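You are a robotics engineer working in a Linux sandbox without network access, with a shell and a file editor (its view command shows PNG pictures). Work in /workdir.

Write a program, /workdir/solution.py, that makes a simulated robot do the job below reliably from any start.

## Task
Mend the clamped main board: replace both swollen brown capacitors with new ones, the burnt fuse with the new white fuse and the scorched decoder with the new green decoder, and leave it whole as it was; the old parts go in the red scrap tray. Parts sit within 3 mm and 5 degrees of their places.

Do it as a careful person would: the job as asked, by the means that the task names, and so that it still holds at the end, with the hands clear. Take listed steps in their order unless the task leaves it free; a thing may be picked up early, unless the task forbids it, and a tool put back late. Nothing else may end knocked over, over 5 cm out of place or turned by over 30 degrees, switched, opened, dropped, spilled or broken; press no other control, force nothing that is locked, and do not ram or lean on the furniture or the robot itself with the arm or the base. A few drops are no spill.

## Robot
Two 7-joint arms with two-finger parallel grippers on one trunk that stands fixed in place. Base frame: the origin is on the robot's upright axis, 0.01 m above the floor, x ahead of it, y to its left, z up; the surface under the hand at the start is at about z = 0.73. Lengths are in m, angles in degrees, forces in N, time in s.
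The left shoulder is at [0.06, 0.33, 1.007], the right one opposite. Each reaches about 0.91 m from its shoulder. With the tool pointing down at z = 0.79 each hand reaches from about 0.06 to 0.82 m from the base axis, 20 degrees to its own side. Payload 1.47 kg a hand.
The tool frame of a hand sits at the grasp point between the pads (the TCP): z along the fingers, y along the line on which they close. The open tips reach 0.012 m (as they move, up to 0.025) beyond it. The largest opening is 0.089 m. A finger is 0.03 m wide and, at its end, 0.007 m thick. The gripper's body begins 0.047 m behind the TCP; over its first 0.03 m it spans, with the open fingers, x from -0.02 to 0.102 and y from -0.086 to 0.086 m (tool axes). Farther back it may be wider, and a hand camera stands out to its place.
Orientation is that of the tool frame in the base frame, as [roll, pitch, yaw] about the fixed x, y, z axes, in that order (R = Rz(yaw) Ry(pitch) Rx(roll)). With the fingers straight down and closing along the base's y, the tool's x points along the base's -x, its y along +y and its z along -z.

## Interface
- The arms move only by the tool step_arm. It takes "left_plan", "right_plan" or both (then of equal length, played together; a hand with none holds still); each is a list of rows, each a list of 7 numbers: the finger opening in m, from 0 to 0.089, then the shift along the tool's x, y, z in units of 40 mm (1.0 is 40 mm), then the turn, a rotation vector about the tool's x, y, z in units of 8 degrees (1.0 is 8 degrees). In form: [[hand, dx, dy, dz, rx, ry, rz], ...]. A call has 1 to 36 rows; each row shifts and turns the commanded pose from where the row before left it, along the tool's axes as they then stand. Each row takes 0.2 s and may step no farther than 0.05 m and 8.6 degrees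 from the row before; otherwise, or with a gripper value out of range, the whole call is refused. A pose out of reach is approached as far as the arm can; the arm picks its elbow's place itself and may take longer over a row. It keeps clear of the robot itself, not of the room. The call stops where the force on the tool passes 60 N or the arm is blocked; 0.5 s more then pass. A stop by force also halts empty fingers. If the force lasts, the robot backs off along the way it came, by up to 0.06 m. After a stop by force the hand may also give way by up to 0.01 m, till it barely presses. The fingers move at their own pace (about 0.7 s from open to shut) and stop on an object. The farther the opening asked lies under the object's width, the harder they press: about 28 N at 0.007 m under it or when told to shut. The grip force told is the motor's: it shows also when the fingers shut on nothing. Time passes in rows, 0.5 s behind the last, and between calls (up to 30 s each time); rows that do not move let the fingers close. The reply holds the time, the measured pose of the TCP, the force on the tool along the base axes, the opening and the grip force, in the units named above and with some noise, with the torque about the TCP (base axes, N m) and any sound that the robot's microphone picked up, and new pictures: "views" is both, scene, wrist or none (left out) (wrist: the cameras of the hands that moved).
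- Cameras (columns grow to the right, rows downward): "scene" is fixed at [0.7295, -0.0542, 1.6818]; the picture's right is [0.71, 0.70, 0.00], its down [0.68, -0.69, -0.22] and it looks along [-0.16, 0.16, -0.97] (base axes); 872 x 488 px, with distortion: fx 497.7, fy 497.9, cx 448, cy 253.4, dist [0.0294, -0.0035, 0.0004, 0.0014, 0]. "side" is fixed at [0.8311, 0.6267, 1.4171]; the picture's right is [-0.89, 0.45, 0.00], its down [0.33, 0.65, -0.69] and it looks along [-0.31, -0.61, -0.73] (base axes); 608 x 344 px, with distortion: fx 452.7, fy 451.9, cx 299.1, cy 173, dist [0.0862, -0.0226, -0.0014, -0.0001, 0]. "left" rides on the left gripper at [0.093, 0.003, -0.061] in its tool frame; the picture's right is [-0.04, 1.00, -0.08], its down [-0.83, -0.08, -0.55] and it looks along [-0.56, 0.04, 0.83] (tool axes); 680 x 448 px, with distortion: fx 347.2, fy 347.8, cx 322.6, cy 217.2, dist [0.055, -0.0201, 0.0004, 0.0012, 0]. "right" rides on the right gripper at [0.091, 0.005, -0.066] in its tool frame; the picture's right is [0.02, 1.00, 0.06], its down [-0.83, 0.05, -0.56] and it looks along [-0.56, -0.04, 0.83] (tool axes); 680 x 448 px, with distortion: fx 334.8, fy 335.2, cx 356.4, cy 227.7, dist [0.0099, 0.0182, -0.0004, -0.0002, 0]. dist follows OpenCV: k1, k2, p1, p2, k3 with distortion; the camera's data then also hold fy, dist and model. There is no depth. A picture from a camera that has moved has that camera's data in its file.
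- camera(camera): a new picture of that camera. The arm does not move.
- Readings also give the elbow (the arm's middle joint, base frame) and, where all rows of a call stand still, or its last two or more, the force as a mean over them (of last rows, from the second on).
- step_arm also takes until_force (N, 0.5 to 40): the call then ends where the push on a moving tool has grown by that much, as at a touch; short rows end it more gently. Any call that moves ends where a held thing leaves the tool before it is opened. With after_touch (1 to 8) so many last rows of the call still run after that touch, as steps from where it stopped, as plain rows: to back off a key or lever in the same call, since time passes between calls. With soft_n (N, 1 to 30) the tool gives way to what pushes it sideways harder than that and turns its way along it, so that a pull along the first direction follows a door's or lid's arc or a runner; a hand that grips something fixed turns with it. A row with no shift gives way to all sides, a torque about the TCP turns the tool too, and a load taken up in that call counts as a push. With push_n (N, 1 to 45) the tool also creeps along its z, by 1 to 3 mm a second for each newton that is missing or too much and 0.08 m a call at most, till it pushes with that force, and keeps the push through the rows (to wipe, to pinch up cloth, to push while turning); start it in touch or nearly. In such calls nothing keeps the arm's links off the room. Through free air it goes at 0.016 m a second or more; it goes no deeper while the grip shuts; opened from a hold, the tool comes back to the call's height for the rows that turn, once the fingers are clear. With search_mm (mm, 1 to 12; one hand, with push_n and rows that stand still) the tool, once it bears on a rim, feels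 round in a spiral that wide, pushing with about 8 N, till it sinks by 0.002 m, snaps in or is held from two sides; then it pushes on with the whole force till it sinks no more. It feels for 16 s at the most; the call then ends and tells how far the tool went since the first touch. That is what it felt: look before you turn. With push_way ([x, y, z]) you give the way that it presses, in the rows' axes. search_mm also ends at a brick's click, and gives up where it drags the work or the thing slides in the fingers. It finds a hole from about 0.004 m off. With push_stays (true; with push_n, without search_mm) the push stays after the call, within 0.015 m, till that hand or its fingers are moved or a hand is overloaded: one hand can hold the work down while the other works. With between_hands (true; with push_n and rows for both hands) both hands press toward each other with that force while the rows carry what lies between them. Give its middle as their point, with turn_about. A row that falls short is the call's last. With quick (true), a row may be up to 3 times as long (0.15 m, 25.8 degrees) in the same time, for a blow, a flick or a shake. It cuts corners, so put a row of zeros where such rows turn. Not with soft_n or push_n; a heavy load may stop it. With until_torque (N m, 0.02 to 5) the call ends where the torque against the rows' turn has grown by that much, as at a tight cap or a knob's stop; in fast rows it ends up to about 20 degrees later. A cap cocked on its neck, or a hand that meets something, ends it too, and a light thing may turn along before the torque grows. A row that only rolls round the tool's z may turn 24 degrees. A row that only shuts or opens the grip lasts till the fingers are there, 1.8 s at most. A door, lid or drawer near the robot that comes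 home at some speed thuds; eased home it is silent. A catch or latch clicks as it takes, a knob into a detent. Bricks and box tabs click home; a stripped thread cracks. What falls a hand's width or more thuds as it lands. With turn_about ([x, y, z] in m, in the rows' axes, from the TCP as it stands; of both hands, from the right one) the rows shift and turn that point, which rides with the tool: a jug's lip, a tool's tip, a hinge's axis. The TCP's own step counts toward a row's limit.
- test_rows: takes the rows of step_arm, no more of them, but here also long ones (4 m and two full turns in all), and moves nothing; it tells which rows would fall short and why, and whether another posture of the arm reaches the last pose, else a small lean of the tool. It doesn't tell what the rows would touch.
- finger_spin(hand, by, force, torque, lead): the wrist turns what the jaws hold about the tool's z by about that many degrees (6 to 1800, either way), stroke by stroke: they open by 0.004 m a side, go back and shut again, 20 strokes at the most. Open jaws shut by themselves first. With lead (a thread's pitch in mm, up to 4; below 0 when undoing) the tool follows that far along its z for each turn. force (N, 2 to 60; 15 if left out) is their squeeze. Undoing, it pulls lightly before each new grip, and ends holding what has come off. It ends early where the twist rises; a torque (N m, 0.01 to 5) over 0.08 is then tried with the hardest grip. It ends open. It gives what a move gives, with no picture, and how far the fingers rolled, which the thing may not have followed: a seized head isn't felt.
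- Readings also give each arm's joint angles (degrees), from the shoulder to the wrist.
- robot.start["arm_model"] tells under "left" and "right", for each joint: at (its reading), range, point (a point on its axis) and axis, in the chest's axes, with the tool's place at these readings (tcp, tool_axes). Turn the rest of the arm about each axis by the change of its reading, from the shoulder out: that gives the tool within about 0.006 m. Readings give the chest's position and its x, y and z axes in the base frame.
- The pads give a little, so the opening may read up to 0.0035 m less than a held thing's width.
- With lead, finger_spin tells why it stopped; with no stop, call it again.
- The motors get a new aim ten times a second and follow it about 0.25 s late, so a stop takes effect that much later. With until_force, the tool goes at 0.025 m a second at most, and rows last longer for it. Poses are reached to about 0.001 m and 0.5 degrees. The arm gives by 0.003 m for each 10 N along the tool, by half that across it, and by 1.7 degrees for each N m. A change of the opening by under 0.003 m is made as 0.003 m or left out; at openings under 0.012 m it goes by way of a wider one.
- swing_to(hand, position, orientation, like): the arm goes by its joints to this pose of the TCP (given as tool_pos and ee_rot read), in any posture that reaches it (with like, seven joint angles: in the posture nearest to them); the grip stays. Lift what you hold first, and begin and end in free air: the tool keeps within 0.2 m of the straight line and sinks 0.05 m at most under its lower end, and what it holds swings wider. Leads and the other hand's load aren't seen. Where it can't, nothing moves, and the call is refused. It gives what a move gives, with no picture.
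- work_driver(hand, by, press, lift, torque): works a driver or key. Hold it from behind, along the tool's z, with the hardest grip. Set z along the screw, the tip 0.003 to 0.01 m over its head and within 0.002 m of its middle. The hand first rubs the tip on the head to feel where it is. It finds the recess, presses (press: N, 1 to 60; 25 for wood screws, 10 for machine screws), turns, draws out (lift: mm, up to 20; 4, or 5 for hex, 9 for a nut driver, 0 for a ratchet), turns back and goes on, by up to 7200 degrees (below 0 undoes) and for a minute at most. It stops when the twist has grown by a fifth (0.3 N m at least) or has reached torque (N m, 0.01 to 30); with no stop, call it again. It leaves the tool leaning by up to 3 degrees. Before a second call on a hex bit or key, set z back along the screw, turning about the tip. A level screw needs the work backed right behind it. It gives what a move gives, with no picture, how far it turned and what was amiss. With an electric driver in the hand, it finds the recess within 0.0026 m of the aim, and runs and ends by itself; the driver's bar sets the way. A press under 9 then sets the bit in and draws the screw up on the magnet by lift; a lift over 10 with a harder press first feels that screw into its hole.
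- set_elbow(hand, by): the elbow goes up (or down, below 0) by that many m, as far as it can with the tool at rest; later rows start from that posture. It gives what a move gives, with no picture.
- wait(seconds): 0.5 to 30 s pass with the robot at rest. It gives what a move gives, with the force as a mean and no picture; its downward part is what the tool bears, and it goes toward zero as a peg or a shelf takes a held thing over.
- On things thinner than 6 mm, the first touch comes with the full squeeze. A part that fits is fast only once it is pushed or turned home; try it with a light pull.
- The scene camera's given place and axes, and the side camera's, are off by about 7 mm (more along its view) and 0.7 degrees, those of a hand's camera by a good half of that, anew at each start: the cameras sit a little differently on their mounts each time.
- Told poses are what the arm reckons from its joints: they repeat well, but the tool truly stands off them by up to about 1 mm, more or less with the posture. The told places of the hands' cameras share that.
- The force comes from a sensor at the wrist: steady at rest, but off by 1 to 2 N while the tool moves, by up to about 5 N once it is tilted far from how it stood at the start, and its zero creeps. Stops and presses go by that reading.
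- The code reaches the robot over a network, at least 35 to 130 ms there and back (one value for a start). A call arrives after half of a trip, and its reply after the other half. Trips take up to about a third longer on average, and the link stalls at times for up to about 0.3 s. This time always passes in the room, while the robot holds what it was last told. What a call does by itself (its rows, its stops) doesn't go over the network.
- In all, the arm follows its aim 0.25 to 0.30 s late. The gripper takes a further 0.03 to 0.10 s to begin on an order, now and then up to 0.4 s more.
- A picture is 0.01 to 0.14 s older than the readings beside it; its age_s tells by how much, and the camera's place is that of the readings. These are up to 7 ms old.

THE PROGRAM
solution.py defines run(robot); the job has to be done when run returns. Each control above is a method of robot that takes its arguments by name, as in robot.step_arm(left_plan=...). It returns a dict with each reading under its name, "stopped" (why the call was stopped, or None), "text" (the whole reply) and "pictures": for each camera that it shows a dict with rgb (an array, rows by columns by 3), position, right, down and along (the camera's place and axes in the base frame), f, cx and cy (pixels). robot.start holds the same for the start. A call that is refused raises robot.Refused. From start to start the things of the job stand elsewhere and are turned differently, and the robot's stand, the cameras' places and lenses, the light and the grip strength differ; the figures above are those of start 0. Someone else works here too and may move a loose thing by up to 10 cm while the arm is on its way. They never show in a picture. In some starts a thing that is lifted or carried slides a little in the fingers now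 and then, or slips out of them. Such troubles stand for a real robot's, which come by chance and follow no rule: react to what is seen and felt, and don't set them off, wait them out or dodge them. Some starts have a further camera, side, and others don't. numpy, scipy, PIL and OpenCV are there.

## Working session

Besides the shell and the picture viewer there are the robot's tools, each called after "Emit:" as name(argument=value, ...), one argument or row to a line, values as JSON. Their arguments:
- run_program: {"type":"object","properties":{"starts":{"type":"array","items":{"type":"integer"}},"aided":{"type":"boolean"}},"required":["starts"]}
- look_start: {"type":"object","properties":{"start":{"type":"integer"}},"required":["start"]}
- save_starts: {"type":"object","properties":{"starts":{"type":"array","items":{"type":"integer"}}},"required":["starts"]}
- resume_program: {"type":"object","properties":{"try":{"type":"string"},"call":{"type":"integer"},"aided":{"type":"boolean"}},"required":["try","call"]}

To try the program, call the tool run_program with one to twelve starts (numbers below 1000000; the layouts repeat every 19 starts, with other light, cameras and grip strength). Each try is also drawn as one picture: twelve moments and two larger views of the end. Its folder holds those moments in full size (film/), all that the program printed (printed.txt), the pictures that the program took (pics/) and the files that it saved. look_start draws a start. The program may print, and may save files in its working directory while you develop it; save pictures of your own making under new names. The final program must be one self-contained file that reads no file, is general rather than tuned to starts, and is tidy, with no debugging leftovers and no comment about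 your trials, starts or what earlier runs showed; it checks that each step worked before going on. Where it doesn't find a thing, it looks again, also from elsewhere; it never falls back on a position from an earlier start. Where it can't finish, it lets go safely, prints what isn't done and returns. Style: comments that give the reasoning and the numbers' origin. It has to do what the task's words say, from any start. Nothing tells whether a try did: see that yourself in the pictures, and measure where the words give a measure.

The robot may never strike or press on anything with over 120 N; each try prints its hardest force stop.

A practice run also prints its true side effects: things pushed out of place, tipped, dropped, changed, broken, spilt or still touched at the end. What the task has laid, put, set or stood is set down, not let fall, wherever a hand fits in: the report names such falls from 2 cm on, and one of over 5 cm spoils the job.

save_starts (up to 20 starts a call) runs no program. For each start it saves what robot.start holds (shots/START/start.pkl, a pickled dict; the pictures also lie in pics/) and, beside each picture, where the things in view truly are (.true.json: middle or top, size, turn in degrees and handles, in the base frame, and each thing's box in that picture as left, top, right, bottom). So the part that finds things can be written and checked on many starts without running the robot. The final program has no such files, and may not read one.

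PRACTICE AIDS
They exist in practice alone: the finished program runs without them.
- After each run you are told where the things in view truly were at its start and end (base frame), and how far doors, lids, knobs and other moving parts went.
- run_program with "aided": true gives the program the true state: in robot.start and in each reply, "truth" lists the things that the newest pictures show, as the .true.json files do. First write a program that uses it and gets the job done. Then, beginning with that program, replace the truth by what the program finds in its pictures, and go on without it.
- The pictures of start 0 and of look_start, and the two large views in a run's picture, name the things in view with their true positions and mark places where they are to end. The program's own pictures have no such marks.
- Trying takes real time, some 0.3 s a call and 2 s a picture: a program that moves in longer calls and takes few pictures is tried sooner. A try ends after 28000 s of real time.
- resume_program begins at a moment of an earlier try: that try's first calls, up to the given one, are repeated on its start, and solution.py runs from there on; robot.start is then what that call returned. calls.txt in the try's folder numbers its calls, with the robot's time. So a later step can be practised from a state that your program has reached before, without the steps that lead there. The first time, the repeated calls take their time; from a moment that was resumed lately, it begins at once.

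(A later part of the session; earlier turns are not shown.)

```bash
cd /workdir && ls -la . src dev runs && cat src/a_geometry.py src/c_arm.py
```

```text
.:
total 52
drwxr-xr-x  8 agent agent  4096 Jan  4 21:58 .
drwxr-xr-x 22 root  root   4096 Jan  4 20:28 ..
drwxr-xr-x  2 agent agent  4096 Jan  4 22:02 dev
-rw-r--r--  1 agent agent   391 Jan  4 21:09 dump.py
drwxr-xr-x  2 agent agent  4096 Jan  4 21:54 pics
drwxr-xr-x 10 agent agent  4096 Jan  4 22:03 runs
drwxr-xr-x 22 agent agent  4096 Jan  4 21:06 shots
-rw-r--r--  1 agent agent 15586 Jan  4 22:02 solution.py
drwxr-xr-x  2 agent agent  4096 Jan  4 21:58 src
drwxr-xr-x  3 agent agent  4096 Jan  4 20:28 start0

dev:
total 112
drwxr-xr-x 2 agent agent 4096 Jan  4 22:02 .
drwxr-xr-x 8 agent agent 4096 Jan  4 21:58 ..
-rw-r--r-- 1 agent agent  176 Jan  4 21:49 G.npy
-rw-r--r-- 1 agent agent 2763 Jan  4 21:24 base.py
-rw-r--r-- 1 agent agent  176 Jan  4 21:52 cal0L.npy
-rw-r--r-- 1 agent agent  176 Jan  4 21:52 cal0R.npy
-rw-r--r-- 1 agent agent 1643 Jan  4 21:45 cal1.py
-rw-r--r-- 1 agent agent 2887 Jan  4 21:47 cal2.py
-rw-r--r-- 1 agent agent  176 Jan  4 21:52 cal4L.npy
-rw-r--r-- 1 agent agent  176 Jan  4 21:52 cal4R.npy
-rw-r--r-- 1 agent agent  176 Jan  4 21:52 cal7L.npy
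-rw-r--r-- 1 agent agent  176 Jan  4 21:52 cal7R.npy
-rw-r--r-- 1 agent agent  752 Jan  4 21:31 e0.py
-rw-r--r-- 1 agent agent 1062 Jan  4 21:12 e1.py
-rw-r--r-- 1 agent agent 1986 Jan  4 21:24 e2.py
-rw-r--r-- 1 agent agent 2861 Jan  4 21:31 e3.py
-rw-r--r-- 1 agent agent 1163 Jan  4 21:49 e4.py
-rw-r--r-- 1 agent agent 2945 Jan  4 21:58 e5.py
-rw-r--r-- 1 agent agent 2003 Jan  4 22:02 e6.py
-rw-r--r-- 1 agent agent 3400 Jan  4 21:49 fing.py
-rw-r--r-- 1 agent agent 1658 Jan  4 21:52 fing2.py
-rw-r--r-- 1 agent agent 1300 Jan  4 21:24 kin.py
-rw-r--r-- 1 agent agent 1339 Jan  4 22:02 log.py
-rw-r--r-- 1 agent agent  816 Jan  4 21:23 mont.py
-rw-r--r-- 1 agent agent 1893 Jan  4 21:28 vis.py
-rw-r--r-- 1 agent agent  968 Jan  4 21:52 z.py
-rw-r--r-- 1 agent agent  620 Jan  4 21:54 z2.py
-rw-r--r-- 1 agent agent 1607 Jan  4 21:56 z3.py

runs:
total 40
drwxr-xr-x 10 agent agent 4096 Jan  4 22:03 .
drwxr-xr-x  8 agent agent 4096 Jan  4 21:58 ..
drwxr-xr-x  4 agent agent 4096 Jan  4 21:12 002_start0
drwxr-xr-x  4 agent agent 4096 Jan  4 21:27 003_start0
drwxr-xr-x  4 agent agent 4096 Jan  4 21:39 004_start0
drwxr-xr-x  4 agent agent 4096 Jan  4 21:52 005_start0
drwxr-xr-x  4 agent agent 4096 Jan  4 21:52 005_start4
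drwxr-xr-x  4 agent agent 4096 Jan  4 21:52 005_start7
drwxr-xr-x  4 agent agent 4096 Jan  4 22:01 006_start4
drwxr-xr-x  4 agent agent 4096 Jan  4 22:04 007_start4

src:
total 24
drwxr-xr-x 2 agent agent 4096 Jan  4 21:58 .
drwxr-xr-x 8 agent agent 4096 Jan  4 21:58 ..
-rw-r--r-- 1 agent agent 5038 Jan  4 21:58 a_geometry.py
-rw-r--r-- 1 agent agent 7206 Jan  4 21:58 c_arm.py
import itertools
from functools import lru_cache

import cv2
import numpy as np
from scipy import ndimage
from scipy.optimize import least_squares
from scipy.spatial.transform import Rotation

MM = 0.001
X, Y, Z = np.eye(3)


class Failed(Exception):
    """A step did not work; the message says which."""


# ---------------------------------------------------------------- geometry
# A pose is a 4 x 4 matrix. Angles are in degrees.

def unit(v):
    v = np.asarray(v, float)
    return v / np.linalg.norm(v, axis=-1, keepdims=True)


def pose(rotation=np.eye(3), place=(0, 0, 0)):
    t = np.eye(4)
    t[:3, :3], t[:3, 3] = rotation[:3, :3], place
    return t


def shift(by):
    return pose(place=by)


def turn(axis, angle):
    """The rotation about a unit axis, by Rodrigues' formula."""
    x, y, z = axis
    cross = np.array([[0, -z, y], [z, 0, -x], [-y, x, 0]])
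    a = np.radians(angle)
    return pose(np.eye(3) + np.sin(a) * cross + (1 - np.cos(a)) * cross @ cross)


def nudge(six):
    """The pose for a shift in mm and a rotation vector in degrees."""
    return pose(Rotation.from_rotvec(six[3:6], degrees=True).as_matrix(), np.asarray(six[:3]) * MM)


def inverse(t):
    return pose(t[:3, :3].T, -t[:3, :3].T @ t[:3, 3])


def apply(t, points):
    return np.asarray(points, float) @ t[:3, :3].T + t[:3, 3]


def frame(z, y, place=(0, 0, 0)):
    """The pose with this z axis whose y axis is as near to y as it can be."""
    z = unit(z)
    x = unit(np.cross(y, z))
    return pose(np.column_stack([x, np.cross(z, x), z]), place)


def turn_between(a, b):
    """The rotation vector that takes pose a to pose b, in a's axes."""
    return Rotation.from_matrix(a[:3, :3].T @ b[:3, :3]).as_rotvec(degrees=True)


def blend(a, b, share):
    turned = a @ nudge(np.r_[0, 0, 0, turn_between(a, b) * share])
    return pose(turned, a[:3, 3] + (b[:3, 3] - a[:3, 3]) * share)


def heading(v):
    return np.degrees(np.arctan2(v[1], v[0]))


class Box:
    """A box from corner lo to corner hi in the frame t."""

    def __init__(self, t, lo, hi):
        lo, hi = np.minimum(lo, hi), np.maximum(lo, hi)
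        self.t, self.half = t @ shift((lo + hi) / 2), (hi - lo) / 2

    def distance(self, points):
        """From each point to the surface; below 0 inside."""
        out = np.abs((points - self.t[:3, 3]) @ self.t[:3, :3]) - self.half
        return np.linalg.norm(np.maximum(out, 0), axis=-1) + np.minimum(out.max(-1), 0)

    def corners(self):
        return apply(self.t, np.array(list(itertools.product((-1, 1), repeat=3))) * self.half)

    def surface(self, step):
        axes = [np.linspace(-1, 1, int(np.ceil(2 * h / step)) + 1) for h in self.half]
        grid = np.stack(np.meshgrid(*axes), -1).reshape(-1, 3)
        return apply(self.t, grid[np.abs(grid).max(1) == 1] * self.half)


def gap(points, boxes):
    return min((box.distance(points).min() for box in boxes), default=1.0)


# ---------------------------------------------------------------- the hand

OPEN = 0.089
FINGER_HALF_WIDTH = 0.015


def tip(opening):
    """How far the finger tips stand beyond the TCP. The fingers swing on 54.8 mm links, which
    stand straight at 18 mm of opening; the ends of this arc are the data sheet's 12 and 25 mm."""
    return 0.0246 - 0.0548 + np.sqrt(0.0548 ** 2 - (opening / 2 - 0.009) ** 2)


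def hand_boxes(t, opening):
    """The gripper's outline in mm: first both finger ends and both fingers, then what is behind."""
    inner, end = opening / 2 / MM, tip(opening) / MM
    boxes = []
    for wide, near, far, back, front in ((16, 0, 7, 10, 0), (16, 0, 13.5, 41, 10), (15, 3, 24, 72, 41),
                                         (8, 20, 38, 72, 50), (8, 35, 52, 90, 60)):
        boxes += [((-wide, s * (inner + near), end - back), (wide, s * (inner + far), end - front)) for s in (-1, 1)]
    boxes += [((-28, -55, -80), (28, 55, -47)), ((-40, -55, -170), (40, 55, -80)),      # body
              ((-62, -20, -123), (-30, 20, -80)), ((-55, -55, -300), (55, 55, -170)),   # plug, wrist
              ((68, -22, -104), (112, 22, -56)), ((30, -6, -130), (80, 6, -85))]        # camera, bracket
    return [Box(t, np.array(lo) * MM, np.array(hi) * MM) for lo, hi in boxes]


@lru_cache(None)
def hand_skin(opening):
    boxes = hand_boxes(pose(), opening)
    return np.vstack([box.surface(0.005 if i < 4 else 0.014) for i, box in enumerate(boxes)])


def hand_gap(t, opening, boxes):
    """The free space between a hand at pose t and the boxes."""
    return gap(apply(t, hand_skin(round(opening, 3))), boxes)


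def pointing_down(yaw, tilt=0, roll=0):
    """Fingers down, the camera on the side that yaw names. Tilt swings the tips toward that side
    (the camera rises), roll swings them along the line on which they close."""
    return turn(Z, yaw) @ turn(X, 180) @ turn(Y, tilt) @ turn(X, roll)


def placed(attitude, tool_point, place):
    """The pose with this attitude that brings a point of the tool to a place."""
    return pose(attitude, place - attitude[:3, :3] @ tool_point)


# ---------------------------------------------------------------- the arms

class Slipped(Failed):
    """What the hand held has left it."""


class Arm:
    """One arm: its kinematics, its readings and its plain moves."""

    def __init__(self, robot, name):
        self.robot, self.name = robot, name
        self.side = 1 if name == "left" else -1
        model = robot.start["arm_model"][name]
        chest = pose(np.array(robot.start["chest axes"]).T, robot.start["chest position"])
        self.zero, self.limits = np.array(model["at"]), np.array(model["range"])
        self.pivots, self.axes = apply(chest, model["point"]), unit(np.array(model["axis"]) @ chest[:3, :3].T)
        self.tool = chest @ pose(np.array(model["tool_axes"]).T, model["tcp"])
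        self.shoulder = self.pivots[0]
        self.holding = False
        self.read(robot.start)
        self.aim, self.grip = self.at, min(self.width, OPEN)    # what was last commanded

    def read(self, reply):
        rotation = Rotation.from_euler("xyz", reply[self.name + "_ee_rot"], degrees=True).as_matrix()
        self.at = pose(rotation, reply[self.name + "_tool_pos"])
        self.force = np.array(reply[self.name + "_force"])
        self.width = reply[self.name + "_grip_width"]
        self.joints = np.array(reply[self.name + "_joint angles"])
        self.heard = str(reply.get("heard") or "")

    def forward(self, joints):
        """The tool's pose, and each joint's pivot and axis, at these joint angles."""
        t, pivots, axes = pose(), [], []
        for pivot, axis, angle in zip(self.pivots, self.axes, joints - self.zero):
            pivots.append(t[:3, :3] @ pivot + t[:3, 3])
            axes.append(t[:3, :3] @ axis)
            step = turn(axis, angle)
            step[:3, 3] = pivot - step[:3, :3] @ pivot
            t = t @ step
        return t @ self.tool, np.array(pivots), np.array(axes)

    def solve(self, target, joints):
        """Joint angles for a pose by damped least squares, or None. Joint 3, which swivels the
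        elbow, keeps its angle. A radian weighs as much as 0.3 m, about the hand's length."""
        joints = np.array(joints, float)
        for _ in range(25):
            t, pivots, axes = self.forward(joints)
            miss = np.r_[target[:3, 3] - t[:3, 3], 0.3 * t[:3, :3] @ np.radians(turn_between(t, target))]
            if np.linalg.norm(miss) < MM:
                joints[6] = (joints[6] + 180) % 360 - 180
                return joints
            jacobian = np.vstack([np.cross(axes, t[:3, 3] - pivots).T, 0.3 * axes.T])
            jacobian[:, 2] = 0
            step = np.degrees(jacobian.T @ np.linalg.solve(jacobian @ jacobian.T + 1e-4 * np.eye(6), miss))
            joints += step * min(1, 30 / np.abs(step[:6]).max())
            joints[:6] = np.clip(joints[:6], *self.limits[:6].T)
        return None

    def at_ease(self, joints):
        """Whether short moves are possible all round: every joint 15 degrees off its limits and
        the elbow bent by 40 degrees (the arm is at full stretch at 23)."""
        return (joints is not None and joints[3] > 40
                and np.all((joints > self.limits[:, 0] + 15) & (joints < self.limits[:, 1] - 15)))

    def posture(self, target):
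        """An easy posture for a pose, with the elbow up or swivelled a little, or None."""
        wrist = apply(target @ inverse(self.tool), self.pivots[6] * 1.0) - 0.097 * target[:3, 2] - self.shoulder
        if np.linalg.norm(wrist) > 0.72:     # upper arm 0.298 + forearm 0.351 + wrist offset 0.076
            return None
        base = -self.side * heading(wrist)
        for swivel in (0, 30, -30):
            found = [self.solve(target, [base + self.side * -swivel, 30, self.side * swivel, 100, 0, bend, 0])
                     for bend in (50, -50)]
            found = [joints for joints in found if self.at_ease(joints) and abs(joints[4]) < 130]
            if found:
                return min(found, key=lambda joints: abs(joints[4]) + 0.3 * abs(joints[6]))
        return None

    def rows(self, targets, step):
        """Rows along straight lines through the targets, within the limits of a row."""
        rows, last = [], self.aim
        for target in targets:
            way, spin = target[:3, 3] - last[:3, 3], turn_between(last, target)
            count = int(max(1, np.ceil(np.linalg.norm(way) / step - 1e-6), np.ceil(np.linalg.norm(spin) / 8)))
            for i in range(count):
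                axes = blend(last, target, i / count)[:3, :3]
                rows.append([float(v) for v in (self.grip, *(way @ axes / count / 0.04), *(spin / count / 8))])
            last = target
        return rows

    def check_hold(self, reply):
        if self.holding and (self.width < 2 * MM or "left the tool" in (reply["stopped"] or "")):
            self.holding = False
            raise Slipped("a part slipped out of the %s hand" % self.name)

    def move(self, *targets, step=0.035, **options):
        """Go through the targets on straight lines. True if a touch (until_force) ended the move."""
        rows = self.rows(targets, step)
        for first in range(0, len(rows), 36):
            reply = self.robot.step_arm(**{self.name + "_plan": rows[first:first + 36]}, **options)
            if reply["stopped"]:
                break
        self.read(reply)
        yielding = "push_n" in options or "soft_n" in options
        off = np.linalg.norm(self.at[:3, 3] - targets[-1][:3, 3]) - 0.5 * MM * np.linalg.norm(self.force)
        short = off > 8 * MM or np.linalg.norm(turn_between(self.at, targets[-1])) > 6
        self.aim = self.at if reply["stopped"] or yielding or short else targets[-1]
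        self.check_hold(reply)
        touched = "until_force" in options and "as much as was asked" in (reply["stopped"] or "")
        if not touched and not yielding and (reply["stopped"] or short):
            raise Failed("the %s arm did not get there (%s)" % (self.name, reply["stopped"] or "out of reach"))
        return touched

    def move_by(self, way, **options):
        return self.move(shift(way) @ self.aim, **options)

    def settle(self, target, within=0.25 * MM):
        """Go to a pose and work off the millimetre that a plain move may miss it by."""
        self.move(target, step=0.015)
        for _ in range(4):
            miss = target[:3, 3] - self.at[:3, 3]
            if np.linalg.norm(miss * [1, 1, 0.4]) < within:
                break
            self.move(blend(self.aim, target @ inverse(self.at) @ self.aim, 0.7))
        self.aim = target

        self.holding, self.grip = False, float(opening)
        self.move(self.aim)

    def swing(self, target, joints):
        angles = Rotation.from_matrix(target[:3, :3]).as_euler("xyz", degrees=True)
        reply = self.robot.swing_to(hand=self.name, position=target[:3, 3].tolist(), orientation=angles.tolist(),
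                                    like=joints.tolist())
        self.read(reply)
        self.aim = self.at if reply["stopped"] else target
        self.check_hold(reply)
        if reply["stopped"]:
            raise Failed("the %s arm was stopped (%s)" % (self.name, reply["stopped"]))
```

```bash
cd /workdir && cat dev/log.py dev/e5.py dev/vis.py dev/fing.py dev/cal2.py
```

```text
import pickle, time as _time
class Logged:
    def __init__(s,robot): s.r=robot; s.start=robot.start; s.Refused=robot.Refused; s.n=0; s.f=open('log.txt','w'); s.t0=_time.time()
    def note(s,*a): print('#',*a,file=s.f); s.f.flush()
    def __getattr__(s,name):
        def call(**k):
            try: r=getattr(s.r,name)(**k)
            except s.Refused as e: s.note('REFUSED',name,e); raise
            s.n+=1
            h=k.get('hand') or ('left' if 'left_plan' in k else 'right')
            if 'time' in r and h+'_tool_pos' in r:
                o={a:b for a,b in k.items() if a not in('left_plan','right_plan','position','orientation','like','hand','push_way')}
                extra={a:b for a,b in r.items() if not a.startswith(('left','right','chest','stopped')) and a not in('text','time','pictures','truth','stopped')}
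                st=(r['stopped'] or '').replace('the force on the tool changed by as much as was asked','TOUCH').split('; the commanded')[0]
                print(s.n,r['time'],name[:5],h[0].upper(),len(k.get(h+'_plan',[])),o or '',r[h+'_tool_pos'],'F',r[h+'_force'],'w',r[h+'_grip_width'],'q',[int(a) for a in r[h+'_joint angles']],st,extra or '',file=s.f)
            else: print(s.n,name,k.get('camera') or r['text'],file=s.f)
            s.f.flush(); s.last=r
            return r
        return call
def thing(r,name): return [t for t in r['truth'] if t['name']==name and 'centre' in t]
def run(robot):
    s=robot.start; robot=Logged(robot); note=robot.note
    L=Arm(robot,'left'); R=Arm(robot,'right')
    B=thing(s,'clamped main board')[0]; k=B['size'][0]/0.1605
    T=pose(turn(Z,B['yaw']),[*B['centre'][:2],B['foot_top_z'][0]+0.0192*k]); by=B['yaw']+90
    def sw(A,t): A.swing(t,A.posture(t))
    def hold(spot,att):
        H=placed(att,[0,-0.007,tip(0)],apply(T,spot))
        L.set_grip(0); sw(L,shift([0,0.08,0.12])@H); L.move(shift([0,0,0.06])@H,shift([0,0,0.008])@H); L.move_by([0,0,-0.02],step=0.003,until_force=3)
        L.move(L.aim,L.aim,L.aim,L.aim,push_n=25,push_way=(-L.aim[2,:3]).tolist(),push_stays=True); note(robot.last['text'])
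    def trials(A,G,offs,up,push):
        for d,search in offs:
            t=shift(T[:3,:3]@np.r_[d,0]*MM)@G
            A.settle(shift([0,0,up])@t)
            A.move_by([0,0,-up-0.003],step=0.002,until_force=3); z1=A.at[2,3]-G[2,3]; h=A.heard
            way=(-A.aim[2,:3]).tolist()
            if search: A.move(A.aim,A.aim,A.aim,push_n=push,push_way=way,search_mm=search)
            else: A.move(*[A.aim]*6,push_n=push,push_way=way,soft_n=2)
            print('TRIAL',d,search,'touch',round(z1*1000,1),'end',((A.at[:3,3]-G[:3,3])@T[:3,:3]*1000).round(1),h,A.heard,A.force,robot.last['stopped'])
            pull(A,G,up)
    def pull(A,G,up):
        F=0
        for i in range(1,16):
            A.move(pose(G,[*A.aim[:2,3],A.aim[2,3]+0.002])); F=min(F,A.force[2])
            if A.at[2,3]>G[2,3]+0.004 and A.force[2]>-2: break
        print('  pulled',F,A.heard,A.width); A.move(shift([0,0,up])@G)
    def grasp(A,G,w):
        A.set_grip(w+0.014); A.move(shift([0,0,0.06])@G); A.settle(shift([0,0,0.025])@G); A.settle(G); A.set_grip(0); A.move(A.aim,A.aim,A.aim,soft_n=1); return A.at
    def scrap(A,dx,dy):
        tr=thing(s,'red scrap tray')[0]['centre']
        A.move_by([0,0,0.04]); A.move(pose(A.aim,[tr[0]+dx,tr[1]+dy,A.aim[2,3]])); A.move_by([0,0,-0.14],step=0.005,until_force=3); A.set_grip(A.width+0.012); A.move_by([0,0,0.12])
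    c=sorted(thing(s,'swollen brown capacitor'),key=lambda t:t['centre'][0])[0]
    G=placed(pointing_down(by-90,-20),[0,0,tip(0.021)-0.015],np.r_[c['centre'][:2],c['foot_top_z'][1]])
    sw(R,shift([0,-0.1,0.1])@G)
    hold([-0.085,0,0],pointing_down(by,0,-45))
    G=grasp(R,G,0.021); pull(R,G,0.012)
    trials(R,G,[([0,0],0),([1,0],0),([0,1],0),([-1.6,0],0),([0,-1.6],0),([2,1],4),([-1,2.5],4)],0.012,25)
    scrap(R,0.02,0.02)
    L.move_by([0,0.02,0.1])
    f=thing(s,'burnt fuse')[0]['centre']
    G=placed(pointing_down(by+90,40),[-0.015,0,tip(0.006)],np.array(f)-[0,0,0.004])
    sw(R,shift([0,-0.08,0.12])@G)
    hold([-0.085,0,0],pointing_down(by,0,-45))
    G=grasp(R,G,0.006); pull(R,G,0.012); robot.camera(camera='right')
    trials(R,G,[([0,0],0),([0.8,0],0),([0,1.5],0),([-1.6,0],0),([2,1],4)],0.012,22)
    scrap(R,-0.02,0.0)
import numpy as np, cv2, pickle
from scipy.spatial.transform import Rotation as Rot
from scipy.optimize import least_squares
np.set_printoptions(precision=4,suppress=True,linewidth=170)
class View:
    def __init__(s,f,h=None):
        r=pickle.load(open(f,'rb')); h=h or list(r['pictures'])[0]; p=r['pictures'][h]; s.r=r; s.h=h
        s.rgb=p['rgb']; s.K=np.array([[p['f'],0,p['cx']],[0,p.get('fy',p['f']),p['cy']],[0,0,1]]); s.d=np.array(p['dist'],float)
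        U,_,V=np.linalg.svd(np.column_stack([p['right'],p['down'],p['along']])); s.R0=U@V; s.c0=np.array(p['position']); s.R=s.R0; s.c=s.c0
        st=r.get('state',r)
        if h in('left','right') and h+'_tool_pos' in st:
            s.tp=np.array(st[h+'_tool_pos']); s.tR=Rot.from_euler('xyz',st[h+'_ee_rot'],degrees=True).as_matrix()
    def fix(s,x): s.c=s.c0+s.R0@x[:3]; s.R=s.R0@Rot.from_rotvec(x[3:6]).as_matrix(); return s
    def proj(s,P):
        Q=(np.asarray(P,float)-s.c)@s.R; x=Q[...,0]/Q[...,2]; y=Q[...,1]/Q[...,2]; r2=x*x+y*y; k1,k2,p1,p2,k3=s.d
        g=1+r2*(k1+r2*(k2+r2*k3))
        return np.stack([(x*g+2*p1*x*y+p2*(r2+2*x*x))*s.K[0,0]+s.K[0,2],(y*g+p1*(r2+2*y*y)+2*p2*x*y)*s.K[1,1]+s.K[1,2]],-1)
    def ray(s,uv):
        n=cv2.undistortPoints(np.asarray(uv,float).reshape(-1,1,2),s.K,s.d).reshape(-1,2); d=np.c_[n,np.ones(len(n))]@s.R.T
        return d/np.linalg.norm(d,axis=1)[:,None]
    def hit(s,uv,z):
        d=s.ray(uv); return s.c+d*((z-s.c[2])/d[:,2])[:,None]
    def rect(s,o,ex,ey,w,h,res):
        u,v=np.meshgrid((np.arange(w)-(w-1)/2)*res,(np.arange(h)-(h-1)/2)*res)
        m=s.proj(o+u[...,None]*ex+v[...,None]*ey).astype(np.float32)
        return cv2.remap(s.rgb,m[...,0],m[...,1],cv2.INTER_CUBIC),m
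def tri(views,uvs):
    A=np.zeros((3,3));b=np.zeros(3)
    for v,uv in zip(views,uvs):
        d=v.ray(uv)[0]; M=np.eye(3)-np.outer(d,d); A+=M; b+=M@v.c
    return np.linalg.solve(A,b)
from vis import *
from scipy.ndimage import map_coordinates, gaussian_filter1d
def tip(w): return 0.0246-0.0548+np.sqrt(0.0548**2-(w/2-0.009)**2)
G0=np.array([0.0,-0.015,0.016,0.007,0.0,0.0])
def model(w,side,G):
    dz,xf,xn,th,dy,dc=G; t=tip(w); y=w/2+dy
    E=[([-.010,y,t+dz],[.010,y,t+dz],10),([xf,y,t-.005],[xf,y,t-.032],12),([xn,y+th,t-.005],[xn,y+th,t-.014],6),([.015+dc,y+.003,t-.001+dc],[.015+dc,y+.006,t-.001+dc],4)]
    P=np.vstack([np.linspace(a,b,n) for a,b,n in E]); T=np.vstack([np.tile(np.subtract(b,a),(n,1)) for a,b,n in E])
    return P*[1,side,1],T*[1,side,1],np.array([0.005,(y+.002)*side,t-.015])
def pr(v,w,side,G):
    P,T,C=model(w,side,G); f=lambda P:v.proj(v.tp+P@v.tR.T)
    uv=f(P); t=f(P+T*0.01)-uv; n=np.c_[t[:,1],-t[:,0]]/np.linalg.norm(t,axis=1)[:,None]
    n*=np.sign(((uv-f(C))*n).sum(1))[:,None]; return uv,n
def samp(im,uv): return map_coordinates(im,[uv[...,1],uv[...,0]],order=1,mode='nearest')
def find(v,w,G,reach):
    g=cv2.GaussianBlur(v.rgb.astype(np.float32).mean(2),(0,0),0.7); out=[]
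    for side in(-1,1):
        uv,n=pr(v,w,side,G)
        if reach:
            gb=np.log(cv2.GaussianBlur(g,(0,0),1.5)+20)
            sh=np.stack(np.meshgrid(np.arange(-reach,reach+1),np.arange(-reach,reach+1)),-1).reshape(-1,1,2)
            sc=np.clip(samp(gb,uv+sh+2.5*n)-samp(gb,uv+sh-2.5*n),-1,0.5).sum(1); uv=uv+sh[sc.argmax()]
        s=np.arange(-4,4.01,0.25); t=np.c_[n[:,1],-n[:,0]]
        p=sum(samp(g,uv[:,None]+s[:,None]*n[:,None]+k*t[:,None]) for k in(-1,0,1))/3
        d=gaussian_filter1d(p,3,axis=1,order=1); i=d[:,1:-1].argmax(1)+1; a,b,c=[d[np.arange(len(i)),i+k] for k in(-1,0,1)]
        o=s[i]+0.25*np.clip(0.5*(a-c)/(a+c-2*b-1e-9),-1,1)
        out.append((side,uv+o[:,None]*n,n,(b>1)&(uv[:,1]<443)))
    return out
def resid(v,w,obs,G): return np.concatenate([((pr(v,w,s,G)[0]-q)*n).sum(1)*ok for s,q,n,ok in obs])
def width(v): return v.r.get('state',v.r)[v.h+'_grip_width']
def fit(V,G):
    x=np.zeros(6)
    for reach in(30,3,0):
        O=[find(v.fix(x),width(v),G,reach) for v in V]
        r=least_squares(lambda x:np.concatenate([resid(v.fix(x),width(v),o,G) for v,o in zip(V,O)]+[x[:3]/0.004*.3,x[3:]/0.007*.3]),x,x_scale=.001,loss='soft_l1',f_scale=0.3); x=r.x
    return x,O,r
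if __name__=='__main__':
    S=[[View(f'../runs/004_start0/{n}.pkl') for n in('calL0','calL5','olddec0','fuse0','fuse1','clip0','sock0','slot0')]]+[[View(f'../shots/{s}/start.pkl',h)] for s in range(20) for h in('left','right')]
    G=G0.copy()
    for it in range(4):
        F=[fit(V,G) for V in S]; H=np.diag((0.3/np.array([.0003,.0005,.001,.001,.0005,.001]))**2); b=H@(G0-G)
        for V,(x,O,r) in zip(S,F):
            f=lambda x,G:np.concatenate([resid(v.fix(x),width(v),o,G) for v,o in zip(V,O)]+[x[:3]/0.004*.3,x[3:]/0.007*.3])
            r0=f(x,G); W=1/np.sqrt(1+(r0/.3)**2); Jx=np.array([(f(x+e*1e-6,G)-r0)/1e-6 for e in np.eye(6)]).T*W[:,None]; Jg=np.array([(f(x,G+e*1e-6)-r0)/1e-6 for e in np.eye(6)]).T*W[:,None]
            N=np.eye(len(r0))-Jx@np.linalg.pinv(Jx); H+=Jg.T@N@Jg; b-=Jg.T@N@(r0*W)
        G=G+np.linalg.solve(H,b); print(G*1000)
    for x,O,r in F[:22]: print((x[:3]*1000).round(2),np.degrees(x[3:]).round(2),np.median(np.abs(r.fun)).round(2),r.fun.std().round(2))
    X=np.array([f[0] for f in F]); print(X.mean(0)*1000,X.std(0)*1000)
    np.save('G.npy',G); np.save('cal0L.npy',F[0][0]); np.save('cal0R.npy',F[2][0])
from vis import *
import sys
def tracks(V,o):
    ims=[];maps=[]
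    for v in V:
        im,m=v.rect(np.array(o),np.array([0,-1,0.]),np.array([-1,0,0.]),600,420,0.0004); ims.append(im); maps.append(m)
    G=[cv2.GaussianBlur(i[...,0].astype(np.float32),(0,0),0.8) for i in ims]
    G=[g-cv2.GaussianBlur(g,(0,0),5) for g in G]
    r=ims[0].astype(int); green=cv2.blur(((r[...,1]>1.15*r[...,0])&(r[...,1]>1.15*r[...,2])).astype(np.float32),(31,31))>0.85
    pts=cv2.goodFeaturesToTrack(G[0],200,0.01,12,mask=green.astype(np.uint8),blockSize=9)[:,0].astype(int)
    T=np.full((len(V),len(pts),2),np.nan); h=14;S=30
    for n,(x,y) in enumerate(pts):
        if min(x,y)<h+S or x>=600-h-S or y>=420-h-S: continue
        t=G[0][y-h:y+h+1,x-h:x+h+1]
        for i in range(len(V)):
            c=cv2.matchTemplate(G[i][y-h-S:y+h+S+1,x-h-S:x+h+S+1],t,cv2.TM_CCOEFF_NORMED)
            _,b,_,(a,e)=cv2.minMaxLoc(c)
            if b<0.7 or min(a,e)==0 or max(a,e)==2*S: continue
            dx=0.5*(c[e,a-1]-c[e,a+1])/(c[e,a-1]+c[e,a+1]-2*b); dy=0.5*(c[e-1,a]-c[e+1,a])/(c[e-1,a]+c[e+1,a]-2*b)
            q=(float(x+a-S+dx),float(y+e-S+dy))
            T[i,n]=[cv2.getRectSubPix(np.ascontiguousarray(maps[i][...,k]),(1,1),q)[0,0] for k in(0,1)]
    return T[:,(~np.isnan(T[...,0])).sum(0)>=3],ims
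def points(V,T):
    A=np.zeros((T.shape[1],3,3));b=np.zeros((T.shape[1],3))
    for v,t in zip(V,T):
        ok=~np.isnan(t[:,0])
        if not ok.any(): continue
        d=v.ray(t[ok]); M=np.eye(3)-d[:,:,None]*d[:,None]; A[ok]+=M; b[ok]+=M@v.c
    return np.linalg.solve(A,b[...,None])[...,0]
def calib(V,o):
    for v in V: v.fix(np.zeros(6))
    x=np.zeros(6); o=np.array(o)
    for it in range(2):
        T,ims=tracks(V,o)
        for thr in(6,2,1.2,None):
            def err(x):
                for v in V: v.fix(x)
                P=points(V,T); return np.nan_to_num(np.array([v.proj(P) for v in V])-T)
            x=least_squares(lambda x:np.r_[err(x).ravel(),x[:3]/0.004,x[3:]/0.007],x,x_scale=.001,loss='soft_l1',f_scale=0.5).x
            e=np.linalg.norm(err(x),axis=2)
            if thr: T=T[:,e.max(0)<thr]
        P=points(V,T); o[2]=np.median(P[:,2])
    A=np.c_[P[:,:2]-o[:2],np.ones(len(P))]
    print(x[:3]*1000,np.degrees(x[3:]),o[2].round(4),(e>0).sum(1),np.array([np.median(a[a>0]) for a in e]).round(2),np.degrees(np.linalg.lstsq(A,P[:,2],rcond=None)[0][:2]))
    return x
if __name__=='__main__':
  for n,o in(('L',[0.653,0.088,0.762]),('R',[0.653,0.088,0.762])):
    V=[View(f'../runs/004_start0/cal{n}{i}.pkl') for i in range(6)]
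    x=calib(V,o); np.save(f'cal0{n}.npy',x)
    for sub in([1,2,3,4],[0,3,4,5],[3,1,2,4,5],[0,1,2,3,4]): calib([V[i] for i in sub],o)
  calib([View(f'../runs/003_start0/calL{i}.pkl') for i in range(7)],o)
  calib([View(f'../runs/003_start0/calL{i}.pkl') for i in range(7)]+[View(f'../runs/004_start0/calL{i}.pkl') for i in range(6)],o)
```

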